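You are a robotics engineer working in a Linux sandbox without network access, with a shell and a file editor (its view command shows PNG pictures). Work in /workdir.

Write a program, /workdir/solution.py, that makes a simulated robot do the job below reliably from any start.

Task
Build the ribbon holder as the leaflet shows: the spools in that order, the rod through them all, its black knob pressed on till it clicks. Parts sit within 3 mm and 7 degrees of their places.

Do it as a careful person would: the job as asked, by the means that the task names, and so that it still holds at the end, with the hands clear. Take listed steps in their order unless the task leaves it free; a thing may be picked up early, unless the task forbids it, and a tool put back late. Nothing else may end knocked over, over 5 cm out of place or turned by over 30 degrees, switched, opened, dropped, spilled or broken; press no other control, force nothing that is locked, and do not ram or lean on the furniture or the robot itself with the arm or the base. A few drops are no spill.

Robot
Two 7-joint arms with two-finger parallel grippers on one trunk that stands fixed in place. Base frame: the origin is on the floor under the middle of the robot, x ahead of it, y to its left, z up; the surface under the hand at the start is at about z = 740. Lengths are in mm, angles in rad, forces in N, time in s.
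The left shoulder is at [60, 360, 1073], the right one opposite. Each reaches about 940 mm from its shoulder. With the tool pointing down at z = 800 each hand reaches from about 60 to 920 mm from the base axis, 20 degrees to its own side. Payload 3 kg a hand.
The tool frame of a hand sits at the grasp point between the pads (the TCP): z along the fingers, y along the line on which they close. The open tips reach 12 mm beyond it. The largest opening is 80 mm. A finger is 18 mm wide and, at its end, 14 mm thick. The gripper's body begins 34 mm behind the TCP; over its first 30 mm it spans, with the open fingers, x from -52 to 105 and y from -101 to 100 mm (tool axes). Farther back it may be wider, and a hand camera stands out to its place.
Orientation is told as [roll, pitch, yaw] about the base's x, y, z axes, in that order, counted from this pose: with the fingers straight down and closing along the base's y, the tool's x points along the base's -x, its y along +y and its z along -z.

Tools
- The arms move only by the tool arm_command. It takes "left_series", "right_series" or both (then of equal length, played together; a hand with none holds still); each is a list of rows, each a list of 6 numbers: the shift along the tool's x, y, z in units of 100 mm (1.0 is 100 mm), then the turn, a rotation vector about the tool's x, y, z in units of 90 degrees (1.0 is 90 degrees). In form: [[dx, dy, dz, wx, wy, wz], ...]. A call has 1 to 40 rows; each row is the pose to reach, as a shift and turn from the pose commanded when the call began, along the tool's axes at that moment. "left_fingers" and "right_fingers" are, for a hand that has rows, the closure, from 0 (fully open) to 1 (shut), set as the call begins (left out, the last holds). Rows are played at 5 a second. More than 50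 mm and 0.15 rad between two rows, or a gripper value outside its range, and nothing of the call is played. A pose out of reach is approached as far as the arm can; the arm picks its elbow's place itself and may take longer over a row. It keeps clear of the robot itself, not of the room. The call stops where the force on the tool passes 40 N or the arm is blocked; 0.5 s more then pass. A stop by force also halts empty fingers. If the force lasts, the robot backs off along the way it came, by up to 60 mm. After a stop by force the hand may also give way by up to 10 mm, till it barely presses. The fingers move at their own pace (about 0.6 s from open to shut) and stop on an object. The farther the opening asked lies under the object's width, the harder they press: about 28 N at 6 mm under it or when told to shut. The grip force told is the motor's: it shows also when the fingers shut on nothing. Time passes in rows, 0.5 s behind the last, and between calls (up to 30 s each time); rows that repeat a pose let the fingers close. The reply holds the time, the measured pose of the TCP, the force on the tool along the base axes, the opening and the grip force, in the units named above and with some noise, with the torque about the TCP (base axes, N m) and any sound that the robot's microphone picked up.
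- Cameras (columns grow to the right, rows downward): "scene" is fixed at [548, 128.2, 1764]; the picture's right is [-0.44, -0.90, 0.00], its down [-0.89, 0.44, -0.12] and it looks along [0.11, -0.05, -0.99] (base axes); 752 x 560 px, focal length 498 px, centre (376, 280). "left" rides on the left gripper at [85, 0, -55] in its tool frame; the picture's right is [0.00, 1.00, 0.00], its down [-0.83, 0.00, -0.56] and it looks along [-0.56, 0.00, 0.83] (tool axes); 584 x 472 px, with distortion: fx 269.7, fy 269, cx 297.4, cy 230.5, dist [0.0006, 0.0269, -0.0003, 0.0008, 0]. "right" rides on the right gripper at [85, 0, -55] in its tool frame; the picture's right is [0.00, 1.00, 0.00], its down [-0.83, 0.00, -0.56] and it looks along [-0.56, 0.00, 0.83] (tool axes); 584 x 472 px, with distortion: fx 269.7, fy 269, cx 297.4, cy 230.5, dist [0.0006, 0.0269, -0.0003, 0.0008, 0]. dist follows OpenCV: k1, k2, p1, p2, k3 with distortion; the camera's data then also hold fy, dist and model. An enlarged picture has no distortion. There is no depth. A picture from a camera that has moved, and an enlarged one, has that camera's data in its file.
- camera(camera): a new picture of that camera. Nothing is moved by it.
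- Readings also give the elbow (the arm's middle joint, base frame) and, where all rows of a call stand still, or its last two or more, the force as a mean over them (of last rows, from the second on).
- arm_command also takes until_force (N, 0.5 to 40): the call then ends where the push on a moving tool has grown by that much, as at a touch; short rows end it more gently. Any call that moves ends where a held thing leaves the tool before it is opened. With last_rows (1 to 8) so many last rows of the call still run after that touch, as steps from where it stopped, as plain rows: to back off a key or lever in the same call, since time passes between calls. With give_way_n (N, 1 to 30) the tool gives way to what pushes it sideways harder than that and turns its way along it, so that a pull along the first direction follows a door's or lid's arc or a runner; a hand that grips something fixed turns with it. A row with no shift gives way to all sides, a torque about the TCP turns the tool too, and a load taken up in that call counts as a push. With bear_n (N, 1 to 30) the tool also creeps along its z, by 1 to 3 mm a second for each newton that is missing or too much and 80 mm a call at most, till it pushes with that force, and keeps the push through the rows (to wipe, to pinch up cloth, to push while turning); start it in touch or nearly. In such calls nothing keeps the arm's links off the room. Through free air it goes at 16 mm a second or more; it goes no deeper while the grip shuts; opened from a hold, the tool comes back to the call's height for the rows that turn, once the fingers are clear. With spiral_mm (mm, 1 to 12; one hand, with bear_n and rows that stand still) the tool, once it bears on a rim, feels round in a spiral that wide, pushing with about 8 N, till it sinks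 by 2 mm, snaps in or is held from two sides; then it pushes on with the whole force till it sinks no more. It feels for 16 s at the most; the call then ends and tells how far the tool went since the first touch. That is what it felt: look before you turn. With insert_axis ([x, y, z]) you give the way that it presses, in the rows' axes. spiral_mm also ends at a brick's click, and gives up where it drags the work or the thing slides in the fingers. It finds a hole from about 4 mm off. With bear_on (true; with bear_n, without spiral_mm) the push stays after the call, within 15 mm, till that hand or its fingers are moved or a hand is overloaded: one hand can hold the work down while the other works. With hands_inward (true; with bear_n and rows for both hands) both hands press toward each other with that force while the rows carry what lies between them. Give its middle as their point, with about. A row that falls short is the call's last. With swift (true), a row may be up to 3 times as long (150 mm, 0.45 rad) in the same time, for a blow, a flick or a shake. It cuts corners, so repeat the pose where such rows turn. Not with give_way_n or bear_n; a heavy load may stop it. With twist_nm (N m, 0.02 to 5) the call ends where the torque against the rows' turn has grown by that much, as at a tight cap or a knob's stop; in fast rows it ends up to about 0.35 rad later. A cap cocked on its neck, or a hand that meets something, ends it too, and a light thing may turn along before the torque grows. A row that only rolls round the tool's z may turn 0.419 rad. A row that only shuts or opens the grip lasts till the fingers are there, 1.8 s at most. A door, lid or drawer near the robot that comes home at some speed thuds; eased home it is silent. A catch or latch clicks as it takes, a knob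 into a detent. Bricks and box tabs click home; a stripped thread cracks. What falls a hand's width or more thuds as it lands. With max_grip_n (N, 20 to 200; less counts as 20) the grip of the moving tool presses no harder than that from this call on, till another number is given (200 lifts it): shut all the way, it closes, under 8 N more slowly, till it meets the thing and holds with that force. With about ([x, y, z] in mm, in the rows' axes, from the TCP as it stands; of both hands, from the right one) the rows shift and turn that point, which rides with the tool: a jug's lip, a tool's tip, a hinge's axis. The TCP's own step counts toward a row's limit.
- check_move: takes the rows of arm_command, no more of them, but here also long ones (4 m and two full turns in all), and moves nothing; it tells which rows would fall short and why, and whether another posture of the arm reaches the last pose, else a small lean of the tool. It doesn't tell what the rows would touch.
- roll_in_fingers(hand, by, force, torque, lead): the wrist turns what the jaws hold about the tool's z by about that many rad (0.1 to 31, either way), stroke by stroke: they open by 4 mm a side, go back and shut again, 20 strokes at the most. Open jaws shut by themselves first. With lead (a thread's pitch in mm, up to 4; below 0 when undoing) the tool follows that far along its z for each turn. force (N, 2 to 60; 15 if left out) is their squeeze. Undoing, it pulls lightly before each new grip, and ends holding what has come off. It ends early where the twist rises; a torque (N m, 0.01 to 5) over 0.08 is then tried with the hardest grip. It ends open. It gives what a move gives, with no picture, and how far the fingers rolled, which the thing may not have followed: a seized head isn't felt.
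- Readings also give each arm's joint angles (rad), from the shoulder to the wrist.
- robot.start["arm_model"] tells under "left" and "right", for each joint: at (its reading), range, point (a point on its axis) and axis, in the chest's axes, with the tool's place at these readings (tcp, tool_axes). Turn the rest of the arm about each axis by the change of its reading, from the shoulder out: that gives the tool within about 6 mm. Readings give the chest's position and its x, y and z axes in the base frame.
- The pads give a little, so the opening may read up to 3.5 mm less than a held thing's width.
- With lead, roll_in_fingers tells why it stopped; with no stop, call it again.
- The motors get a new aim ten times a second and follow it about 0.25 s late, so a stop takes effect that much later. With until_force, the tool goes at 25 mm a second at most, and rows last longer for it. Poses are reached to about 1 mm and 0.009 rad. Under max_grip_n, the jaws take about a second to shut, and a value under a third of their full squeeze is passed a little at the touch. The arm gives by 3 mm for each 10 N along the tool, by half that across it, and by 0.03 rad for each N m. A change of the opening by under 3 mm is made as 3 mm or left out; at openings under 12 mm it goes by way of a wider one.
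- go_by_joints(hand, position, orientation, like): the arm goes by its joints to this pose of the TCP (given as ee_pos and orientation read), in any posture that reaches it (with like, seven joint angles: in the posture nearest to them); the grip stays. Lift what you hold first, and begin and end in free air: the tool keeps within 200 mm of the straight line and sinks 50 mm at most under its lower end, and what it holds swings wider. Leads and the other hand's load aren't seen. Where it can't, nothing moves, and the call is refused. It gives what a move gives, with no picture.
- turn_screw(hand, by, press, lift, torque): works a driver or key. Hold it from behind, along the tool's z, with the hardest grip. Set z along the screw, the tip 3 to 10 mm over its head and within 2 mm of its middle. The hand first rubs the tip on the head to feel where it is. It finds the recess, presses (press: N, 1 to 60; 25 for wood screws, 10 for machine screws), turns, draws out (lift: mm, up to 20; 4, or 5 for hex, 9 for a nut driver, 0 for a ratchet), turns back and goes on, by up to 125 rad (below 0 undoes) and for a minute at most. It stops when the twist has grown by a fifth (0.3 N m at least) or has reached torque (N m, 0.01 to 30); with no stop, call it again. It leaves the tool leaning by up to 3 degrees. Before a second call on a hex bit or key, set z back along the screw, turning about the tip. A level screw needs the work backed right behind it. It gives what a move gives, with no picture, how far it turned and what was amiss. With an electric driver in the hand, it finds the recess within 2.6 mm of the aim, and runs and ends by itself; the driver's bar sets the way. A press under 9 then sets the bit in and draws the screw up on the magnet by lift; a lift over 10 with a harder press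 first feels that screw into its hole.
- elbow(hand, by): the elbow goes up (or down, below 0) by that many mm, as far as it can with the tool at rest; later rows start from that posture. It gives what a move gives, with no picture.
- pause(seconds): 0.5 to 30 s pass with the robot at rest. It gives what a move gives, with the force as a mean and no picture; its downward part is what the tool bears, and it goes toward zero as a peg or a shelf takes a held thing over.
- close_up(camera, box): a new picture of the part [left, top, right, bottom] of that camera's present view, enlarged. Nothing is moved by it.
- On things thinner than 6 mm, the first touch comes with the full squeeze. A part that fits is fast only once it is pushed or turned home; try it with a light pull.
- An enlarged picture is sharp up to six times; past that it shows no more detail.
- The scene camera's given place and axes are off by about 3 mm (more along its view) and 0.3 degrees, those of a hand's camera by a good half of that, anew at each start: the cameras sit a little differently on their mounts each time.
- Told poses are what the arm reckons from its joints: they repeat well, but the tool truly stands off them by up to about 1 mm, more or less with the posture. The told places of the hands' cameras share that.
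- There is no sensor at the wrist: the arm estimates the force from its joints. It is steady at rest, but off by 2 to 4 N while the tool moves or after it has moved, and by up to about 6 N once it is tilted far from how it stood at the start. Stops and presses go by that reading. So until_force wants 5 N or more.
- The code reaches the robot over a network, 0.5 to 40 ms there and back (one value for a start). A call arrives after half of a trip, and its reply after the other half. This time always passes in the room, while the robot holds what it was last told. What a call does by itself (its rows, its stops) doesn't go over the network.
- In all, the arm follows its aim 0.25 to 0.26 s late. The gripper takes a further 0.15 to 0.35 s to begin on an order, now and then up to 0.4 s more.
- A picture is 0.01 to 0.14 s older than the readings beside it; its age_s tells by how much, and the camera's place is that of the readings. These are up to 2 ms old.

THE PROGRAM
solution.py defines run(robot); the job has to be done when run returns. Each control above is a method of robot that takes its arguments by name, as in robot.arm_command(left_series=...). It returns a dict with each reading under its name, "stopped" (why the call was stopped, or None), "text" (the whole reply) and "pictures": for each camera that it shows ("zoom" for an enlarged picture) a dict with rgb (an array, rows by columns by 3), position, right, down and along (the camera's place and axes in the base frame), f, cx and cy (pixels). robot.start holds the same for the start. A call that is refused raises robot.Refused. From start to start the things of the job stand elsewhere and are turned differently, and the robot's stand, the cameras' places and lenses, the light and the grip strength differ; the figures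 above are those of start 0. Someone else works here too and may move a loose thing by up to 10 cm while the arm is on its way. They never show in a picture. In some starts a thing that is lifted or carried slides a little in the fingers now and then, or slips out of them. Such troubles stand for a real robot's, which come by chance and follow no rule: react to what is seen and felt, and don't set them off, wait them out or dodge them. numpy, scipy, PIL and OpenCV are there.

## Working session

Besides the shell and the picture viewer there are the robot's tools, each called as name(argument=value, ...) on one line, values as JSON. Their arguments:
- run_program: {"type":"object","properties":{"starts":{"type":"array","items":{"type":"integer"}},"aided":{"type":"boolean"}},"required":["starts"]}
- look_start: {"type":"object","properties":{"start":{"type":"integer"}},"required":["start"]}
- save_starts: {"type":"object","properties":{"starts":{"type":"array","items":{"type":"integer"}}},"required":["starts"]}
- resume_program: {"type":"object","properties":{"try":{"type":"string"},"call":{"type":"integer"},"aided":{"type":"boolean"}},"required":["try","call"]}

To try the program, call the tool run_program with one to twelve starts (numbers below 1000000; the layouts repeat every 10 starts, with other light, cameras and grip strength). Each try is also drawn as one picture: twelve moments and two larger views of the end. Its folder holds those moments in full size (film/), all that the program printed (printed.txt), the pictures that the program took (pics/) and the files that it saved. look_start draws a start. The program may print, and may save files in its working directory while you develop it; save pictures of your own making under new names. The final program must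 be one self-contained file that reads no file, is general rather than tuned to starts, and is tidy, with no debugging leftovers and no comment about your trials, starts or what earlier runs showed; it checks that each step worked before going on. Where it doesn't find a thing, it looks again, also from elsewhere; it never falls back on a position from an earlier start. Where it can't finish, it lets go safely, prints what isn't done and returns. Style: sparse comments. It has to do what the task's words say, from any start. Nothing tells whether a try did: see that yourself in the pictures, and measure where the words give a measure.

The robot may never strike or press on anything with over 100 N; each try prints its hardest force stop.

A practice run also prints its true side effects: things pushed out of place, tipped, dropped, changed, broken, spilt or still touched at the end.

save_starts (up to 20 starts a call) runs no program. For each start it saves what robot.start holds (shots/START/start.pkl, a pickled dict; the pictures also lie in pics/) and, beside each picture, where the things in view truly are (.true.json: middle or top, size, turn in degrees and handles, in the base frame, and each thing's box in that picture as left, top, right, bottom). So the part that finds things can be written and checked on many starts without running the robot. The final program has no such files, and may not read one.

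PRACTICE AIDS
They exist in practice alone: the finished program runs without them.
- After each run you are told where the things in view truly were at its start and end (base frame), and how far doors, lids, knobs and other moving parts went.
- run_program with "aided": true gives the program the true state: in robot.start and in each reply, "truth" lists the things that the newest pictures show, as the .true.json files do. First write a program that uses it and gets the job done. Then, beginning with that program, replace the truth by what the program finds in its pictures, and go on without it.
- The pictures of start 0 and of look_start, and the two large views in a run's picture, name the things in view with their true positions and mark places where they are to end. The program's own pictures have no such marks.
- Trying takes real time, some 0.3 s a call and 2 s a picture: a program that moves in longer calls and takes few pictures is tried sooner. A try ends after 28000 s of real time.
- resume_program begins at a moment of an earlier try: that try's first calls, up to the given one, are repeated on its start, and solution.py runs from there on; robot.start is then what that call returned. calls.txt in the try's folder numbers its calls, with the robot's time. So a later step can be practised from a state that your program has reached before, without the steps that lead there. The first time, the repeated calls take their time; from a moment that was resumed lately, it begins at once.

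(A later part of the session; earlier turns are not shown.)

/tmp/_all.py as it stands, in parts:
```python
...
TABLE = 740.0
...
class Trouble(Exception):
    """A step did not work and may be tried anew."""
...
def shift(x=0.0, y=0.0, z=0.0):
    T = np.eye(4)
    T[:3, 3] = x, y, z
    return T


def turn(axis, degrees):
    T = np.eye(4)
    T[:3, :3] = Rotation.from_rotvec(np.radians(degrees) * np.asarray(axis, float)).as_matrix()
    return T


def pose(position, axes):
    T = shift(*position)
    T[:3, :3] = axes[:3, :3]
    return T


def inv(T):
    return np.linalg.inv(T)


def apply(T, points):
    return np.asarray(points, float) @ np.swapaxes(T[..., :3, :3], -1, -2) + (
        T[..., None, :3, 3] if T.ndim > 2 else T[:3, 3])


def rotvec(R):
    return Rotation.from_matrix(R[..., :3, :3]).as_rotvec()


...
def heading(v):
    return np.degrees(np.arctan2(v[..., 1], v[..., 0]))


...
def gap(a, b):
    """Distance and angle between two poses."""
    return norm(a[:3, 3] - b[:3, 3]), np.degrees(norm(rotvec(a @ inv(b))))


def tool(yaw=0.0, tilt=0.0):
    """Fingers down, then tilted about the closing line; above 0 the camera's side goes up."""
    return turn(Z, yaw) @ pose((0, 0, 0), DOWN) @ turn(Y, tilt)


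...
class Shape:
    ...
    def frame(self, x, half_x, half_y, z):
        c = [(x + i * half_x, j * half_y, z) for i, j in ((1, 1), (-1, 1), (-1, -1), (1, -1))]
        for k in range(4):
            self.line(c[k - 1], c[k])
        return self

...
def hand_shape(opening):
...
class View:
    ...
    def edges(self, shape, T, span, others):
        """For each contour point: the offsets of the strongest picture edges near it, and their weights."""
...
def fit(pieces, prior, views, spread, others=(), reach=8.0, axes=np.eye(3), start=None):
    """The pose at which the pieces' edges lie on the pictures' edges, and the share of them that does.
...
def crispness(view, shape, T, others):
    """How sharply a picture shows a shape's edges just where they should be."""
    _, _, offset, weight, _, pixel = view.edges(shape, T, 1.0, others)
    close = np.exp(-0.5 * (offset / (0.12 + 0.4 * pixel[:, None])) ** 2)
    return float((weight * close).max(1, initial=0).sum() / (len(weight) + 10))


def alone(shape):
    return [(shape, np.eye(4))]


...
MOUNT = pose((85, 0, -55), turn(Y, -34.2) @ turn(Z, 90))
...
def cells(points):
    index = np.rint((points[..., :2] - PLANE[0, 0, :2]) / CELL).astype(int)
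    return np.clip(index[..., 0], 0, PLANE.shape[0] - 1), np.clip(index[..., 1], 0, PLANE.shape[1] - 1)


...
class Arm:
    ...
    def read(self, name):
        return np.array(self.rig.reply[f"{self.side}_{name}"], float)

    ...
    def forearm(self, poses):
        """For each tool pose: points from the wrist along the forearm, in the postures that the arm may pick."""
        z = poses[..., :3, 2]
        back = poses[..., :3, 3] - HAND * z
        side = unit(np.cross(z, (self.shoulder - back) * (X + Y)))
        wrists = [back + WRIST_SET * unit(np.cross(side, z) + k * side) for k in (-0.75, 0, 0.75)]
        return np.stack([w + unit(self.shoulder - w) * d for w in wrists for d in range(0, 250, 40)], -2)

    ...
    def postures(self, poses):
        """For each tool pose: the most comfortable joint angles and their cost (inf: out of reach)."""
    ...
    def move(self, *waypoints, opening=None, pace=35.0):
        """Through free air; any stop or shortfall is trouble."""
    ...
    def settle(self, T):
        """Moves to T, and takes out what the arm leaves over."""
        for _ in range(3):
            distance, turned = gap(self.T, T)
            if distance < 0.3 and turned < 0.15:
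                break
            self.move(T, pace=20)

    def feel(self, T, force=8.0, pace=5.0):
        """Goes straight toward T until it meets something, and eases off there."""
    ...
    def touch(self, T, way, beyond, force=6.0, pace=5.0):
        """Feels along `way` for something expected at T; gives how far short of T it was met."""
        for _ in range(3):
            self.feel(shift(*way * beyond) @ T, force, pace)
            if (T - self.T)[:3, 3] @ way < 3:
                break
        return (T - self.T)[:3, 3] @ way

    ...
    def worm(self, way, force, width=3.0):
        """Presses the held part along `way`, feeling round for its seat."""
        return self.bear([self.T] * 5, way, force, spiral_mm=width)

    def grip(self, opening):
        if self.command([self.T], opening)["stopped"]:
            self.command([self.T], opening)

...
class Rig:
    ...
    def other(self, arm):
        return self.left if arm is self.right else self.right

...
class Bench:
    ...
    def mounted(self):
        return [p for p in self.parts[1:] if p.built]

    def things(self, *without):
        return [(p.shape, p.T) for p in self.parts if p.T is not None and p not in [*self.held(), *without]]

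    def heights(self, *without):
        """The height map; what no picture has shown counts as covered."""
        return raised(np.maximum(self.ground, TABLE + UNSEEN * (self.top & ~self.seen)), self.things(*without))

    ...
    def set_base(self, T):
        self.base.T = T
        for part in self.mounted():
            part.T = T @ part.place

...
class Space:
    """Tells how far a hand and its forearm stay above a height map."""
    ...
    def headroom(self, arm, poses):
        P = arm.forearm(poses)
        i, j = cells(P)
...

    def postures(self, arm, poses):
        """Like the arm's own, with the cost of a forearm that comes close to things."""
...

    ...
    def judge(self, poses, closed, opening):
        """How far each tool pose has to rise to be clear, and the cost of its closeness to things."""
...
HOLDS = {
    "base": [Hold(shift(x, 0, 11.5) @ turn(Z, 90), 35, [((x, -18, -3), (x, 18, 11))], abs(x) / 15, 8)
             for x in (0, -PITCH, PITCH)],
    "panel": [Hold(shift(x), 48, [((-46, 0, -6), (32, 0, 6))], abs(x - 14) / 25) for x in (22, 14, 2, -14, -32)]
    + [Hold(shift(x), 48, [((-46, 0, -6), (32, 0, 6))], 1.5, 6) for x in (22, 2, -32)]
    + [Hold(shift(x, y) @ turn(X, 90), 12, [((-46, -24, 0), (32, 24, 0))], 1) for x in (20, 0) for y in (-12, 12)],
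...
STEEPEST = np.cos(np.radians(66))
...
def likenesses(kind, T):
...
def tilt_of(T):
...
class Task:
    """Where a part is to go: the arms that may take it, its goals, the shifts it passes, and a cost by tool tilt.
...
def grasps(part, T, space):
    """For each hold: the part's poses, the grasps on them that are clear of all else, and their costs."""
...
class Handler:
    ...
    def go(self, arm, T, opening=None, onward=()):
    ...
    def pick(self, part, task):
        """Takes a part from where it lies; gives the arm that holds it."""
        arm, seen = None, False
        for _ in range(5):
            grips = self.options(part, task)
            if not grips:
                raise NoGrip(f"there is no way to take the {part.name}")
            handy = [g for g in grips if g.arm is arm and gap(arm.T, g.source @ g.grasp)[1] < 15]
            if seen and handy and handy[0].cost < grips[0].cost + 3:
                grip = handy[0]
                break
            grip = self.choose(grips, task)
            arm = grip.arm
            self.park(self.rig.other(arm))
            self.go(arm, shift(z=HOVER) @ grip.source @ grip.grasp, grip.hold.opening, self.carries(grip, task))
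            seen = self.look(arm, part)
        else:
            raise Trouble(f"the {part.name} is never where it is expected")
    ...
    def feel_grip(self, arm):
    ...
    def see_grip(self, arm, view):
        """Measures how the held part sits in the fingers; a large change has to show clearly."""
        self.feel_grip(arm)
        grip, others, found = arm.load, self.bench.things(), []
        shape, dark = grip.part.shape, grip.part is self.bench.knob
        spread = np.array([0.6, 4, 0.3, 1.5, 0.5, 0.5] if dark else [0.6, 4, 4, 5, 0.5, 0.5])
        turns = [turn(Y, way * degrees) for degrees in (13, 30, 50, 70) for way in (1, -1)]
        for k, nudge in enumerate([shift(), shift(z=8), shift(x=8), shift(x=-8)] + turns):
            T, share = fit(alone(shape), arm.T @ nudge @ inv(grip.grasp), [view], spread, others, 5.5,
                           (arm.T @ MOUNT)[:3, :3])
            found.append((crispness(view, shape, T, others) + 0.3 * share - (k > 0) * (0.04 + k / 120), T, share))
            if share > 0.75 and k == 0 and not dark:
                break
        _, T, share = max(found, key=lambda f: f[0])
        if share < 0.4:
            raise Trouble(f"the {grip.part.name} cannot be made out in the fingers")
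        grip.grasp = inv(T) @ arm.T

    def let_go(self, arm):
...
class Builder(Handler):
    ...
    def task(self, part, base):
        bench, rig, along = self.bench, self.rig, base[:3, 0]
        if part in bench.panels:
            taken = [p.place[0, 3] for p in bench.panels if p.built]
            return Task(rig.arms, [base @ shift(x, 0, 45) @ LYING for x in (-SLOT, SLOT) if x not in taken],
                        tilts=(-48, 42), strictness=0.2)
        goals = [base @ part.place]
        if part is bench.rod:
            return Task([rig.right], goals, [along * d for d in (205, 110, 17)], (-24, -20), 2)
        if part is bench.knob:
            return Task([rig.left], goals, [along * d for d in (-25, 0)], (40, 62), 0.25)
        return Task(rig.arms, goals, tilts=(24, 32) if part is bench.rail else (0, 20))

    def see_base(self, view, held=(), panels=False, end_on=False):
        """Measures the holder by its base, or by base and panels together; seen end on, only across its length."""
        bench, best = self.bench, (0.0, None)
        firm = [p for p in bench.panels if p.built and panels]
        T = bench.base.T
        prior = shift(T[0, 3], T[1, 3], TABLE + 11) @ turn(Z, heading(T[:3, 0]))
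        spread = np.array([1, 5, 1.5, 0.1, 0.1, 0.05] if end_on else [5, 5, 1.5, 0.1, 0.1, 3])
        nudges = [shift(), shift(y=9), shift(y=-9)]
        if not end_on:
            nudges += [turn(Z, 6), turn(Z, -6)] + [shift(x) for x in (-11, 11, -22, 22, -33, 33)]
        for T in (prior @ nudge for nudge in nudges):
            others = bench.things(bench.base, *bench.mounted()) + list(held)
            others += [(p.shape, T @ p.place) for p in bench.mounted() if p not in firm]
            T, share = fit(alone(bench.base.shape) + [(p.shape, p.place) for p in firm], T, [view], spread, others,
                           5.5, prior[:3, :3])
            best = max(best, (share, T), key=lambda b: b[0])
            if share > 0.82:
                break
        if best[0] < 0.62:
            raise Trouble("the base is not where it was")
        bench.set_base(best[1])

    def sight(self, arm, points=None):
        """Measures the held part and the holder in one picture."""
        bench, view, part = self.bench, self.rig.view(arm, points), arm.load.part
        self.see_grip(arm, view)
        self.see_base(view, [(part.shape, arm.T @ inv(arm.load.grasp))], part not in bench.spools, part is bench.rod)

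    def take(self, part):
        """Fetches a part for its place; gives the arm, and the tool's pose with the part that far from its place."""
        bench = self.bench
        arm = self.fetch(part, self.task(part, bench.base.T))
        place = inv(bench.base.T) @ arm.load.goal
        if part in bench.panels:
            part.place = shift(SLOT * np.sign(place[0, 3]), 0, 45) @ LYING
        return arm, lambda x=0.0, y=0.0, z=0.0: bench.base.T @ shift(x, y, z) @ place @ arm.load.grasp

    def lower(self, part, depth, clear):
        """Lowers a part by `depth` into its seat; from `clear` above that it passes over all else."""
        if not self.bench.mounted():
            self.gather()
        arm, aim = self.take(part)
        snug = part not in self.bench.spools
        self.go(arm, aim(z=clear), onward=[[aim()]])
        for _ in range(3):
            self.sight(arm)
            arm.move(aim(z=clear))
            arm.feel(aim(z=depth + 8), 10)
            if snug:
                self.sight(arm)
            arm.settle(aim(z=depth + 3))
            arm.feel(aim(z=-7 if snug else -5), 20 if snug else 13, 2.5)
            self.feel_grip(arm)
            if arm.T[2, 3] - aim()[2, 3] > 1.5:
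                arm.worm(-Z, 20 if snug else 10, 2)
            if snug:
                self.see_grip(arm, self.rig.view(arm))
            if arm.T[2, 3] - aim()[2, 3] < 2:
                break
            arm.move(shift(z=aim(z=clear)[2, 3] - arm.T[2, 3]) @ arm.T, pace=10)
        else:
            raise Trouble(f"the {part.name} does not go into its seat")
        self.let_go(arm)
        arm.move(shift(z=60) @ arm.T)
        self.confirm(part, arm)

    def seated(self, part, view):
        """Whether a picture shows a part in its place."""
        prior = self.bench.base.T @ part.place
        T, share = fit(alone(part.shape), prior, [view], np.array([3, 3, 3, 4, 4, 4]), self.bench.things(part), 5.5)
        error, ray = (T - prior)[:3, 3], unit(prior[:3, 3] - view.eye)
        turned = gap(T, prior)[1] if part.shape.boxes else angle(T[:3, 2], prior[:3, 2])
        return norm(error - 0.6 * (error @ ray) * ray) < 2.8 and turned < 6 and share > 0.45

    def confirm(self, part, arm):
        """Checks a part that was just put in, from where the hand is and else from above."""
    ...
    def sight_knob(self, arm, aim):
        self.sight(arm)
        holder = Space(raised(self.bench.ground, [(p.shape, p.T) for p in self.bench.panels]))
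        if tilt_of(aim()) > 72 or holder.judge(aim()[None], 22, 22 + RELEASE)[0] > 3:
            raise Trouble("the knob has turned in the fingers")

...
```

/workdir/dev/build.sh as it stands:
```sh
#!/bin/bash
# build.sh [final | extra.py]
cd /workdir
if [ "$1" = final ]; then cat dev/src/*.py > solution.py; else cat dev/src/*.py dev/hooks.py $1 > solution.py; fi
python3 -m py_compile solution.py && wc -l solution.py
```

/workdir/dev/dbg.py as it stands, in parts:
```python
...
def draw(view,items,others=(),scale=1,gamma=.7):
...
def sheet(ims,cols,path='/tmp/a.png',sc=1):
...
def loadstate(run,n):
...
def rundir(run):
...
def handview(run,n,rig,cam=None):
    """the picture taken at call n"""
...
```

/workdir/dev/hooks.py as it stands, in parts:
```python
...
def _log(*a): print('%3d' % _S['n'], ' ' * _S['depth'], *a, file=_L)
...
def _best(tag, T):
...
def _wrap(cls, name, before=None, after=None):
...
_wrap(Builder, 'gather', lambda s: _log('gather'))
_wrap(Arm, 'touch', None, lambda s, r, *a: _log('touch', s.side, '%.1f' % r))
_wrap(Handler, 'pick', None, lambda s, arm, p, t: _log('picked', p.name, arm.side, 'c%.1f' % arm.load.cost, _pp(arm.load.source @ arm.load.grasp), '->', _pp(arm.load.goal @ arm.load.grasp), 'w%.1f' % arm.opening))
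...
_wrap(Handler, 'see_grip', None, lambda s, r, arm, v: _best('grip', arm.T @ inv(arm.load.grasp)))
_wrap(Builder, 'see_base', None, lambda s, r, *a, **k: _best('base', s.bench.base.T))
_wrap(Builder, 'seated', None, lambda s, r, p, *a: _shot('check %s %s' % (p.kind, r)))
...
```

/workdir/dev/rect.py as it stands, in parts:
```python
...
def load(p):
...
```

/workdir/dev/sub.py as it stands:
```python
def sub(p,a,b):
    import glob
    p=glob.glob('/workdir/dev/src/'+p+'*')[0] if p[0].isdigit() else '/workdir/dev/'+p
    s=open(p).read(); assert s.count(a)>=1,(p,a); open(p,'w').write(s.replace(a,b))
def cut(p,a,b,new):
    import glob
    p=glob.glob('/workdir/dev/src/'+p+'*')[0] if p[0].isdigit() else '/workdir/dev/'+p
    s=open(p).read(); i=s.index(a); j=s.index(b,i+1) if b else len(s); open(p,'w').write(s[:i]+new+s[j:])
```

```bash
cd /workdir && cat > /tmp/t3.py <<'EOF'
exec(open('dev/dbg.py').read())
B,b,rig=loadstate('36_126',270)
k=b.knob
t=B.task(k,b.base.T)
space=Space(b.heights(k))
T=shift(610,76,750)
goals=likenesses('knob',t.goals[0])
for hold,sources,found,floor in grasps(k,T,space):
    ends=goals[:,None]@found
    tl=tilt_of(ends)
    g,f=np.nonzero((tl>45)&(tl<63)&(-ends[...,2,2]>STEEPEST))
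    seen=set()
    for a,c in zip(g,f):
        E=ends[a,c]
        key=(round(tilt_of(E)),round((inv(b.base.T)@E)[0,3]))
        if key in seen: continue
        seen.add(key)
        print(hold.frame[2,3],key,(inv(b.base.T)@E)[:3,3],'%.1f'%floor[c],[np.round(np.r_[space.judge((w@E)[None],22,30)],1) for w in t.ways],space.postures(rig.left,E[None])[0],rig.left.postures(E[None])[0],space.headroom(rig.left,E[None]))
EOF
python3 /tmp/t3.py
```

```text
2.0 (62, -114) [-114.02    0.     28.41] 6.4 [array([0., 0.]), array([0. , 3.2])] [inf] [0.59] [-31.17]
2.0 (62, -107) [-107.12    0.     28.41] 3.1 [array([0., 0.]), array([0. , 3.2])] [inf] [0.6] [-31.42]
2.0 (58, -107) [-107.25    0.     28.59] 4.4 [array([0., 0.]), array([0., 2.])] [inf] [0.56] [-18.06]
2.0 (54, -113) [-113.48    0.     28.76] 6.1 [array([0., 0.]), array([0. , 0.7])] [inf] [0.52] [-4.39]
4.0 (62, -114) [-114.02    0.     28.41] 6.4 [array([0., 0.]), array([0. , 3.2])] [inf] [0.59] [-31.17]
4.0 (62, -107) [-107.15    0.     28.41] 3.1 [array([0., 0.]), array([0. , 3.2])] [inf] [0.6] [-31.42]
4.0 (62, -109) [-109.36    0.     29.58] 3.0 [array([0., 0.]), array([0. , 2.9])] [inf] [0.6] [-30.17]
4.0 (58, -107) [-107.25    0.     28.59] 4.4 [array([0., 0.]), array([0., 2.])] [inf] [0.56] [-18.06]
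4.0 (58, -109) [-109.16    0.     29.91] 4.9 [array([0., 0.]), array([0. , 1.7])] [inf] [0.56] [-16.67]
4.0 (54, -113) [-113.48    0.     28.76] 6.1 [array([0., 0.]), array([0. , 0.7])] [inf] [0.52] [-4.39]
6.0 (62, -114) [-114.02    0.     28.41] 6.4 [array([0., 0.]), array([0. , 3.2])] [inf] [0.59] [-31.17]
6.0 (62, -109) [-109.15    0.     28.41] 2.8 [array([0., 0.]), array([0. , 3.2])] [inf] [0.6] [-31.35]
6.0 (62, -111) [-111.36    0.     29.58] 3.1 [array([0., 0.]), array([0. , 2.9])] [inf] [0.6] [-30.09]
6.0 (58, -109) [-109.04    0.     28.59] 4.7 [array([0., 0.]), array([0., 2.])] [inf] [0.56] [-18.]
6.0 (58, -111) [-111.16    0.     29.91] 5.5 [array([0., 0.]), array([0. , 1.7])] [inf] [0.56] [-16.59]
6.0 (54, -113) [-113.48    0.     28.76] 6.1 [array([0., 0.]), array([0. , 0.7])] [inf] [0.52] [-4.39]
```

```bash
cd /workdir && cat > /tmp/t3.py <<'EOF'
exec(open('dev/dbg.py').read())
B,b,rig=loadstate('36_126',270)
k=b.knob
E=b.base.T@shift(-108,0,28)@tool(180,62)
im=cv2.cvtColor(np.clip((b.heights()-740)*3+60*b.top,0,255).astype(np.uint8),cv2.COLOR_GRAY2BGR)
im[b.top&~b.seen,2]=255
P=rig.left.forearm(E[None])[0]
for p in P:
    i,j=cells(p); cv2.circle(im,(int(j),int(i)),2,(0,255,0),-1)
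print(P[::7])
c,q=rig.left.postures(E[None]); print(c,q); q7=q[0,6]
print(apply(E,(88*np.cos(q7),-88*np.sin(q7),-207)))
sc=cv2.imread(sorted(glob.glob(rundir('36_126')+'/pics/001_*.png'))[0])
sheet([im[::-1,::-1].copy(),sc],2)
EOF
python3 /tmp/t3.py
```

```text
[[522.89 162.86 898.43]
 [514.46 187.43 849.21]
 [539.09 218.56 810.19]]
[0.6] [[-0.18  0.82 -0.24  1.81 -1.9   0.67 -0.49]]
[571.08 155.42 943.46]Traceback (most recent call last):
  File "/tmp/t3.py", line 13, in <module>
    sc=cv2.imread(sorted(glob.glob(rundir('36_126')+'/pics/001_*.png'))[0])
                  ~~~~~~~~~~~~~~~~~~~~~~~~~~~~~~~~~~~~~~~~~~~~~~~~~~~~~^^^
IndexError: list index out of range
```

View /tmp/a.png

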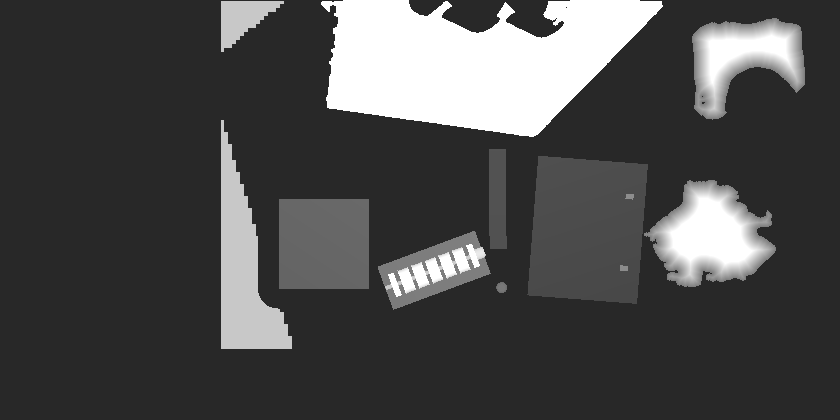

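```bash
cd /workdir && f(){ sed 's/  */ /g' runs/036_start$1/log.txt | awk -v a=$2 -v b=$3 '$1>=a && $1<=b' | grep -v "check .* True" | cut -c1-140; echo; }; f 127 20 48; f 127 112 142 | grep -v "base 0.9"; f 125 296 345 | grep -v "noreach"
```

```text
 20 find pink spool [797.1 202.9 771.5] [-0. -1. 0.]
 21 find rod [ 629.2 -367.3 764. ] [ 1. -0.1 0. ]
 22 find knob [ 814.1 -312.6 760. ] [ 0.9 0.5 -0. ]
 22 mounts ['[-0.3 1.6 -1.8] [ 0. -0. -0.]', '[-1.8 0.5 0.6] [-0. 0. 0.]']
 22 == lay_base wall 104
 27 look base 0.96 [745.3 -49.5 750.9] moved [ 0.1 -0.3 -0.2] [0. 0.5 0. ]
 29 feel right free short [0.5 0.2 0. ] F [ 2.3 -0.6 0.6]
 31 TROUBLE in pick the fingers did not close on the base
 31 == clear_hands wall 130
 36 TROUBLE in see_base the base is not where it was
 36 search base
 38 find base [701.2 -10.5 751.2] [-0.8 -0.7 0. ]
 39 base 0.96 [701. -10.3 755.3] moved [-0.2 0.2 4.3] [-0. -0. 0.]
 40 == lay_base wall 171
 44 look base 0.94 [701.1 -10.9 751.4] moved [ 0.2 -0.6 -3.9] [-0.2 0.1 0.4]
 46 feel right free short [ 0. -0.7 0.1] F [ 2.9 -0.5 -2.9]
 48 picked base right c0.1 [701.5 -11.3 766. ] y-48.5 t-0.1 -> [630.6 -20. 765.6] y0.1 t0.0 w34.7

112 noreach right 17 row 8: the arm is stretched; short by 8.
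113 noreach right 14 row 12: joint 2, 7 at its end 
115 noreach right 15 row 13: joint 2, 7 at its end 
116 noreach right 17 row 8: the arm is stretched; short by 8.
117 noreach right 22 row 3: joint 7 at its end 
118 noreach right 13 row 3: joint 7 at its end 
121 look panel 0.94 [ 907.3 -343.8 750.3] moved [ 0.3 -0. 0.6] [1.2 0. 0. ]
123 feel right free short [-0.4 0.2 -1.3] F [3.4 1.1 0.5]
125 picked second panel right c7.0 [ 886.2 -317.1 762.2] y130.0 t34.2 -> [762. -83. 754.4] y-90.0 t40.1 w47.6
126 noreach right 7 row 6: joint 2, 7 at its end 
127 noreach right 8 row 7: joint 2, 7 at its end 
128 noreach right 10 row 2: the arm is stretched; short by 8.
129 noreach right 11 row 4: the arm is stretched; short by 1.
130 noreach right 7 row 6: joint 2, 7 at its end 
131 noreach right 8 row 7: joint 2, 7 at its end 
132 noreach right 10 row 2: the arm is stretched; short by 8.
133 noreach right 11 row 4: the arm is stretched; short by 1.
134 TROUBLE in restage go_by_joints was refused: it found no way there; nothing moved
134 == clear_hands wall 468
136 put_away right
139 grip 0.97 [ 908.3 -344.2 779.6] moved [ 0.5 -0.1 -0.2] [-0.6 -0.6 0.6]
142 feel right free short [1.2 0.6 2.7] F [ 1.9 -2.6 5.8]

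300 look pink 0.94 [768.3 -46.6 765.1] moved [0.1 0.8 1.2] [-0.1 0. 0.4]
302 feel right free short [ 0.3 -0.3 -0.7] F [ 0.9 -0.2 -0.6]
304 picked pink spool right c2.2 [768.3 -48.6 769.7] y-90.3 t17.9 -> [633.8 -77.1 782.1] y93.3 t18.0 w49.3
308 grip 0.82 [634.9 -78.1 828.5] moved [ 0.1 0.9 -11.9] [-19.2 -1.1 -0.2]
308 base 0.90 [630.1 -21. 750.1] moved [-0.6 0.1 -0.9] [ 0. 0. -0.1]
310 feel right free short [ 0.2 -0.6 -0.3] F [-1. -0.1 -0.3]
314 feel right hit short [-0.1 0.2 7.1] F [-0.5 -0.5 0.3]
315 worm [-2. 2.3 -0.2] [-0.2 0. 0.1] F [-0.7 -5.2 7.5]
319 base 0.96 [629.6 -18.4 750.3] moved [-0.5 2.7 -0.7] [ 0. -0. -1.]
319 check pink False 0.00 [631.8 -76.3 777.3] moved [0. 0. 0.] [-0. -0. 0.]
322 base 0.89 [629.7 -18.8 750. ] moved [ 0.1 -0.5 -1. ] [-0. -0. 0.]
322 check pink False 0.82 [631. -81.4 776.8] moved [-1. -4.6 -0.2] [5.7 0.2 1.4]
322 TROUBLE in lower the pink spool does not sit in its place
322 == clear_hands wall 976
326 base 0.95 [630.2 -19. 750.7] moved [ 0.5 -0.1 -0.3] [ 0. -0. -0.]
327 check green False 0.69 [631. -21.5 778.6] moved [ 0.8 -2.5 0.9] [-10.2 -0.3 -0.1]
328 find green spool [630.4 -17.1 786.7] [ 0. -1. 0.]
328 == lower pink spool wall 993
332 look pink 0.85 [631.2 -90.2 786.8] moved [ -2.1 -11.2 9.7] [ 0. -0. -7.7]
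332 TROUBLE in pick there is no way to take the pink spool
332 restage pink spool 
332 drag pink spool
332 TROUBLE in drag the pink spool can be neither taken nor drawn nearer
332 == clear_hands wall 1009
337 base 0.93 [630.2 -19. 750.9] moved [ 0. 0. -0.1] [ 0. -0. 0.]
337 search pink spool
339 find pink spool [631.2 -78.8 784. ] [ 0. -0.9 -0.3]
340 == lower pink spool wall 1035
340 restage pink spool 
344 look pink 0.83 [630.6 -80.9 777.3] moved [-0.7 -2. -6.7] [-8.9 0.7 -0.6]
```

```bash
cd /workdir && f(){ sed 's/  */ /g' runs/036_start$1/log.txt | awk -v a=$2 -v b=$3 '$1>=a && $1<=b' | grep -v "check .* True" | cut -c1-140; echo; }; f 125 344 385 | grep -v "noreach"; d=runs/036_start125; python3 dev/mont.py /tmp/a.png 3 0.9 $d/f308.jpg $d/f319.jpg $d/f322.jpg $d/f332.jpg $d/f344.jpg $d/f327.jpg
```

```text
344 look pink 0.83 [630.6 -80.9 777.3] moved [-0.7 -2. -6.7] [-8.9 0.7 -0.6]
346 feel right free short [-0.4 -0.4 -0. ] F [ 0. -0.1 -0.4]
348 picked pink spool right c2.8 [630.5 -79.1 784.4] y92.1 t22.8 -> [ 763.3 -104.4 771.6] y150.1 t34.1 w49.6
351 grip 0.95 [ 764. -105.2 798.4] moved [-2.2 1.2 4. ] [5.2 9. 0. ]
353 feel right hit short [-0.7 -0.1 2.4] F [-1.7 -1. -0.5]
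356 look pink 0.89 [ 764.8 -108.1 764.8] moved [-0.5 -2. 1.4] [ 0. 0. -0.3]
360 look pink 0.93 [ 764.2 -107.5 764.3] moved [-0.6 0.6 -0.5] [-0. -0.1 0.2]
362 feel right free short [-0.2 -0.5 -0.7] F [-2.3 -1.2 0.6]
364 picked pink spool right c1.6 [ 762.9 -106.7 768.8] y150.0 t17.6 -> [632.3 -75.4 782.4] y92.1 t17.7 w49.3
367 grip 0.98 [632.6 -77. 839. ] moved [-0. -0.2 -1. ] [ 1.1 0. -0. ]
367 base 0.93 [629.7 -18.8 750.5] moved [-0.5 0.1 -0.5] [ 0. -0. 0.1]
369 feel right free short [-1.2 0.1 -0.4] F [ 0. -0.9 -1.2]
374 feel right free short [-0. 0.5 4.5] F [-3.1 -2. 9.9]
377 base 0.88 [629.8 -19. 750.1] moved [ 0.1 -0.1 -0.9] [ 0. -0. -0.]
377 == thread_rod wall 1123
381 look rod 0.98 [ 671.9 -379.1 763.8] moved [-0.7 0.2 -0.2] [-0. 0.1 0.3]
383 feel right free short [ 0.3 0.1 -0.8] F [-1.1 0.8 0.2]
385 picked rod right c3.8 [ 672.1 -381.2 771.7] y0.1 t-21.8 -> [ 633.5 -117.2 785.2] y92.3 t-22.1 w20.8
```

View /tmp/a.png

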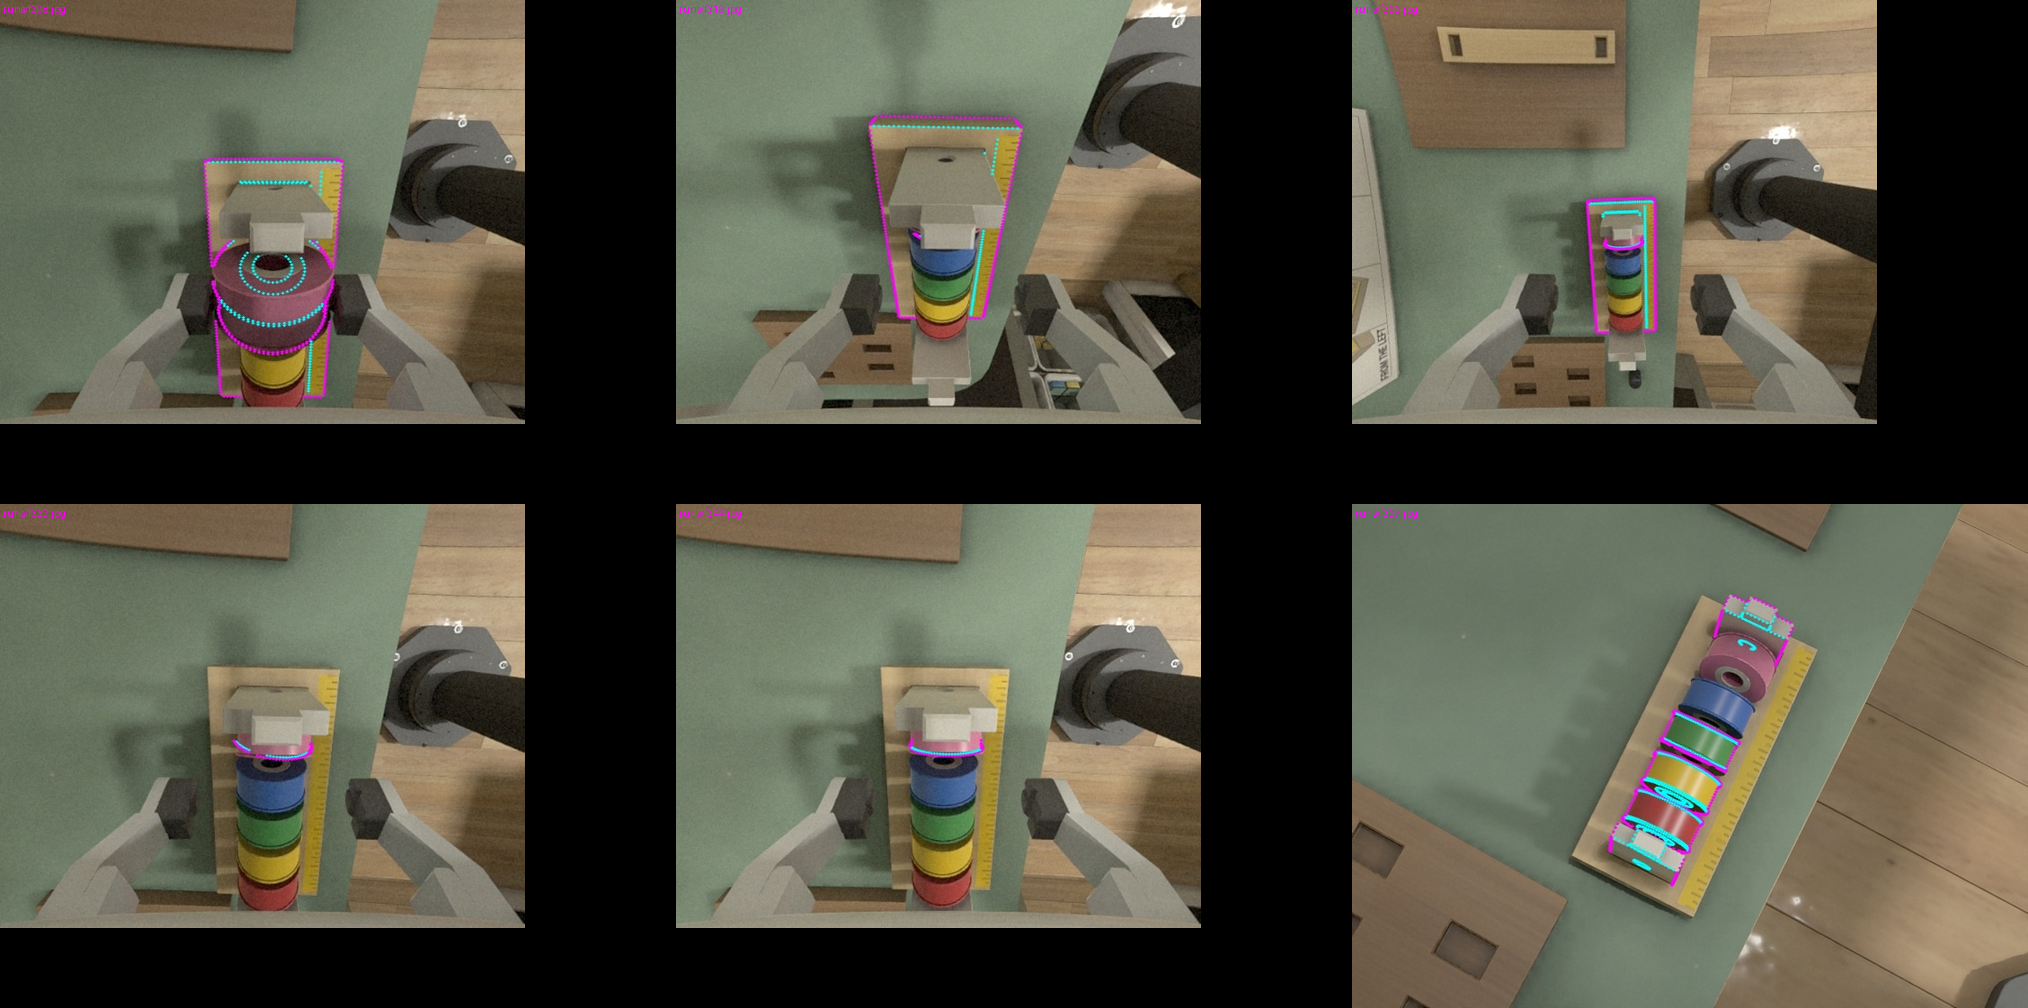

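```bash
cd /workdir && ls runs/036_start125/st*; cat > /tmp/t4.py <<'EOF'
exec(open('dev/dbg.py').read())
import glob
n=max(int(f[-7:-4]) for f in glob.glob(rundir('36_125')+'/st*.pkl') if int(f[-7:-4])<308)
B,b,rig=loadstate('36_125',n)
v=handview('36_125',308,rig,'right')
T=v.T@inv(rig.right.mount)
v.blockers=[(hand_shape(49.3),T)]
sp=b.spools[4]
P0=shift(634.9-.1,-78.1-.9,828.5+11.9)@pose((0,0,0),b.base.T@sp.place)
others=b.things(sp)
spread=np.array([0.6, 4, 4, 5, 0.5, 0.5])
turns = [turn(Y, way * degrees) for degrees in (13, 30, 50, 70) for way in (1, -1)]
ims=[]
for k, nudge in enumerate([shift(), shift(z=8), shift(x=8), shift(x=-8)] + turns[:4]):
    U,share=fit(alone(sp.shape),T@nudge@inv(T)@P0,[v],spread,others,5.5,(T@MOUNT)[:3,:3])
    c=crispness(v,sp.shape,U,others)
    print(k,'%.2f %.2f %.3f'%(share,c,c+.3*share-(k>0)*(.04+k/120)),(U-P0)[:3,3],np.degrees(rotvec(U@inv(P0))))
    if k<2: ims.append(draw(v,[(sp.shape,U)],others,2)[400:900,400:800])
sheet(ims,2)
EOF
python3 /tmp/t4.py
```

```text
runs/036_start125/st021.pkl
runs/036_start125/st054.pkl
runs/036_start125/st110.pkl
runs/036_start125/st133.pkl
runs/036_start125/st173.pkl
runs/036_start125/st196.pkl
runs/036_start125/st216.pkl
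runs/036_start125/st237.pkl
runs/036_start125/st258.pkl
runs/036_start125/st277.pkl
runs/036_start125/st322.pkl
runs/036_start125/st328.pkl
runs/036_start125/st332.pkl
runs/036_start125/st340.pkl
runs/036_start125/st377.pkl
runs/036_start125/st413.pkl
runs/036_start125/st444.pkl
runs/036_start125/st469.pkl
0 0.80 0.29 0.533 [ -0.45   2.03 -12.57] [-18.49  -1.03  -0.07]
1 0.96 0.56 0.800 [-0.75  0.51 -9.21] [ 3.86  0.23 -0.23]
2 0.96 0.58 0.810 [-0.74  0.42 -9.07] [ 3.91  0.23 -0.25]
3 0.56 0.19 0.299 [-0.18  9.67 -5.87] [4.43 0.23 0.05]
4 0.82 0.31 0.484 [-0.61  0.14 -8.96] [-38.37  -2.15  -0.18]
5 0.96 0.56 0.768 [-0.75  0.5  -9.14] [ 3.99  0.21 -0.24]
6 0.58 0.22 0.304 [-0.56  1.15 -2.08] [-20.07  -1.11  -0.13]
7 0.65 0.22 0.314 [-0.4  6.2 -5.1] [32.44  1.83 -0.03]
```

View /tmp/a.png

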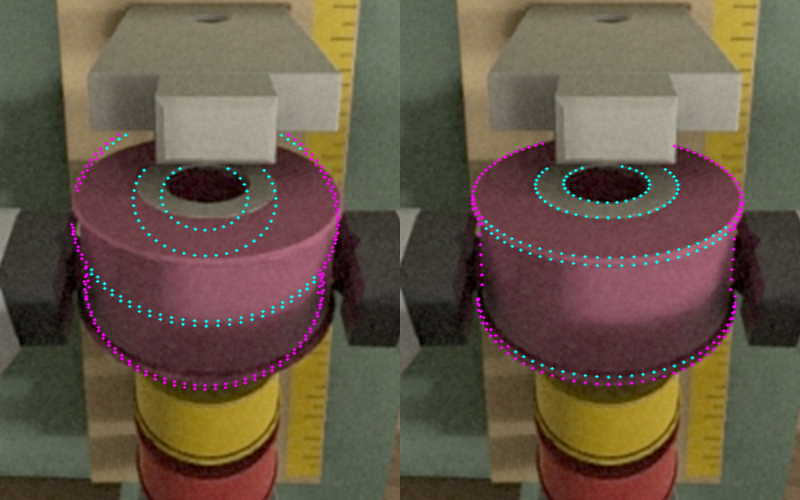

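```bash
cd /workdir && cat > /tmp/e.py <<'EOF'
exec(open('dev/sub.py').read())
sub('50','''            if share > 0.75 and k == 0 and not dark:
                break
''','''            still = max(gap(arm.T @ inv(grip.grasp), T)) < 3
            if share > (0.75 if still else 0.93) and not dark:
                break
''')
sub('50','''            if seen and handy and handy[0].cost < grips[0].cost + 3:
''','''            if seen and handy and handy[0].cost < max(grips[0].cost, grip.cost) + 3:
''')
sub('50','''        arm, seen = None, False
''','''        arm = grip = None
        seen = False
''')
cut('60','    def see_base(','    def take(','''    def see_base(self, view, held=(), panels=False, end_on=False):
        """Measures the holder by its base, or by base and panels together; false if too little of it shows.

        Seen end on, it is measured only across its length. A large change has to show clearly.
        """
        bench, found = self.bench, []
        firm = [p for p in bench.panels if p.built and panels]
        pieces = alone(bench.base.shape) + [(p.shape, p.place) for p in firm]
        prior = shift(*bench.base.T[:2, 3], TABLE + 11) @ turn(Z, heading(bench.base.T[:3, 0]))
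        spread = np.array([1, 5, 1.5, 0.1, 0.1, 0.05] if end_on else [5, 5, 1.5, 0.1, 0.1, 3])
        nudges = [shift(), shift(y=9), shift(y=-9)]
        if not end_on:
            nudges += [turn(Z, 6), turn(Z, -6)] + [shift(x) for x in (-11, 11, -22, 22, -33, 33)]
        for k, T in enumerate(prior @ nudge for nudge in nudges):
            others = bench.things(bench.base, *bench.mounted()) + list(held)
            others += [(p.shape, T @ p.place) for p in bench.mounted() if p not in firm]
            if k == 0 and in_sight(view, pieces, T, others) < 70:
                return False
            T, share = fit(pieces, T, [view], spread, others, 5.5, prior[:3, :3])
            found.append((share + crispness(view, bench.base.shape, T, others) - 0.1 * (k > 0), T, share))
            if share > (0.82 if max(gap(T, prior)) < 6 else 0.93):
                break
        _, T, share = max(found, key=lambda f: f[0])
        if share < 0.62:
            raise Trouble("the base is not where it was")
        bench.set_base(T)
        return True

    def sight(self, arm, points=None):
        """Measures the held part and the holder in one picture; false if the one hides the other."""
        bench, view, part = self.bench, self.rig.view(arm, points), arm.load.part
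        self.see_grip(arm, view)
        held = [(part.shape, arm.T @ inv(arm.load.grasp))]
        return self.see_base(view, held, part not in bench.spools, part is bench.rod)

''')
cut('60','        arm, aim = self.take(part)\n        snug','    def seated(','''        arm, aim = self.take(part)
        self.go(arm, aim(z=clear), onward=[[aim()]])
        for _ in range(3):
            if not self.sight(arm):
                arm.move(aim(y=45, z=clear))
                self.sight(arm)
            arm.move(aim(z=clear))
            if arm.touch(aim(z=depth + 8), -Z, 0, 10) < 3 and self.seat(arm, aim, depth):
                break
            arm.move(shift(z=aim(z=clear)[2, 3] - arm.T[2, 3]) @ arm.T, pace=10)
        else:
            raise Trouble(f"the {part.name} does not go into its seat")
        self.let_go(arm)
        arm.move(shift(z=60) @ arm.T)
        self.confirm(part, arm)

    def seat(self, arm, aim, depth):
        """Pushes the held part home from just above its seat; tells whether it went in."""
        snug = arm.load.part not in self.bench.spools
        if snug:
            self.sight(arm)
        arm.settle(aim(z=depth + 3))
        arm.feel(aim(z=-7 if snug else -5), 20 if snug else 13, 2.5)
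        self.feel_grip(arm)
        if arm.T[2, 3] - aim()[2, 3] > 1.5:
            arm.worm(-Z, 20 if snug else 10, 2)
        self.see_grip(arm, self.rig.view(arm))
        return arm.T[2, 3] - aim()[2, 3] < 2

''')
sub('60','holder.judge(aim()[None], 22','holder.judge(aim(-2)[None], 22')
sub('60','''        return Task(rig.arms, goals, tilts=(24, 32) if part is bench.rail else (0, 20))
''','''        if part is bench.rail:
            return Task(rig.arms, goals, tilts=(22, 32), strictness=0.15)
        return Task(rig.arms, goals, tilts=(0, 20))
''')
sub('20','''def alone(shape):''','''def in_sight(view, pieces, T, others):
    """How many of the pieces' edge points a picture can show."""
    placed = [(shape, T @ local) for shape, local in pieces]
    return sum(len(view.edges(*piece, 1.0, others + [p for p in placed if p is not piece])[0]) for piece in placed)


def alone(shape):''')
EOF
python3 /tmp/e.py
cat >> dev/hooks.py <<'EOF'
_P = open('postures.txt', 'w', buffering=1)
def _rec(self, r, name, **a):
    if name in ('arm_command', 'go_by_joints'):
        for arm in self.arms:
            if arm.side + '_series' in a or a.get('hand') == arm.side:
                print(_S['n'], arm.outward, *np.round(np.r_[arm.T[:3].ravel(), arm.joints, arm.read('elbow')], 4).tolist(), file=_P)
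_wrap(Rig, 'call', None, _rec)
_ins = in_sight
def in_sight(*a):
    _S['pts'] = _ins(*a); return _S['pts']
EOF
python3 - <<'EOF'
p='/workdir/dev/hooks.py'; s=open(p).read()
s=s.replace("lambda s, r, *a, **k: _best('base', s.bench.base.T))","lambda s, r, *a, **k: (_best('base', s.bench.base.T) if r else _log('HIDDEN'), _S['pts'] < 130 and _log('points', _S['pts'])))")
s=s.replace("lambda s, r, *a: _log('touch', s.side, '%.1f' % r))","lambda s, r, *a: a[2] and _log('touch', s.side, '%.1f' % r))")
open(p,'w').write(s)
EOF
cat > /tmp/t5.py <<'EOF'
exec(open('dev/dbg.py').read())
import re
for s in (120,123,125,126):
    run='36_%d'%s
    sts=sorted(int(f[-7:-4]) for f in glob.glob(rundir(run)+'/st*.pkl'))
    L=open(rundir(run)+'/log.txt').read().split('\n'); out=[]; side=None; kind=None
    for i,l in enumerate(L):
        w=l.split()
        if len(w)>3 and w[1]=='picked': side='left' if ' left ' in l else 'right'; name=l.split('picked ')[1].split(' '+side)[0]
        if len(w)>3 and w[1].startswith('grip') and (L[i+1].split()[1].startswith('base') or 'see_base' in L[i+1]):
            n=int(w[0]); B,b,rig=loadstate(run,max(k for k in sts if k<n))
            try: v=handview(run,n,rig,side)
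            except Exception as e: continue
            part=[p for p in b.parts if p.name==name][0]
            if part in b.panels: continue
            T=v.T@inv(getattr(rig,side).mount); v.blockers=[(hand_shape(HOLDS[part.kind][0].width),T)]
            P=pose([float(x) for x in l.split('[')[1].split(']')[0].split()],b.base.T@part.place)
            firm=[p for p in b.panels if p.built and part not in b.spools]
            others=b.things(b.base,part,*firm)+[(part.shape,P)]
            out.append('%s:%d'%(part.kind,in_sight(v,alone(b.base.shape)+[(p.shape,p.place) for p in firm],b.base.T,others)))
    print(s,' '.join(out[:26]))
EOF
python3 /tmp/t5.py
```

```text
120 red:199 yellow:218 green:249 blue:278 pink:192 pink:190 rod:121 rod:166 rod:151 knob:366 knob:366 knob:339 knob:364 knob:365 knob:338 rail:101 rail:107 rail:189
123 red:218 yellow:218 green:233 blue:277 pink:187 rod:115 rod:168 rod:155 knob:381 knob:381 knob:334 rail:64 rail:0 rail:0 rail:0 rail:0 rail:0 rail:0 rail:0 rail:60 rail:0 rail:65 rail:65 rail:64 rail:64 rail:65
125 red:190 yellow:220 green:243 blue:286 pink:225 pink:188 rod:108 rod:161 rod:172 knob:387 knob:386 knob:310 rail:103 rail:100 rail:151
126 red:197 yellow:235 green:426 blue:278 pink:198 rod:96 rod:144 rod:147 knob:265 knob:295 knob:294 knob:248 rail:95 rail:103 rail:151
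```

```bash
cd /workdir && cat > /tmp/e.py <<'EOF'
exec(open('dev/sub.py').read())
sub('60','''        self.see_grip(arm, self.rig.view(arm))
        return arm.T[2, 3] - aim()[2, 3] < 2
''','''        if snug:
            self.see_grip(arm, self.rig.view(arm))
        return arm.T[2, 3] - aim()[2, 3] < 2
''')
EOF
python3 /tmp/e.py; dev/build.sh
```

```text
2251 solution.py
```

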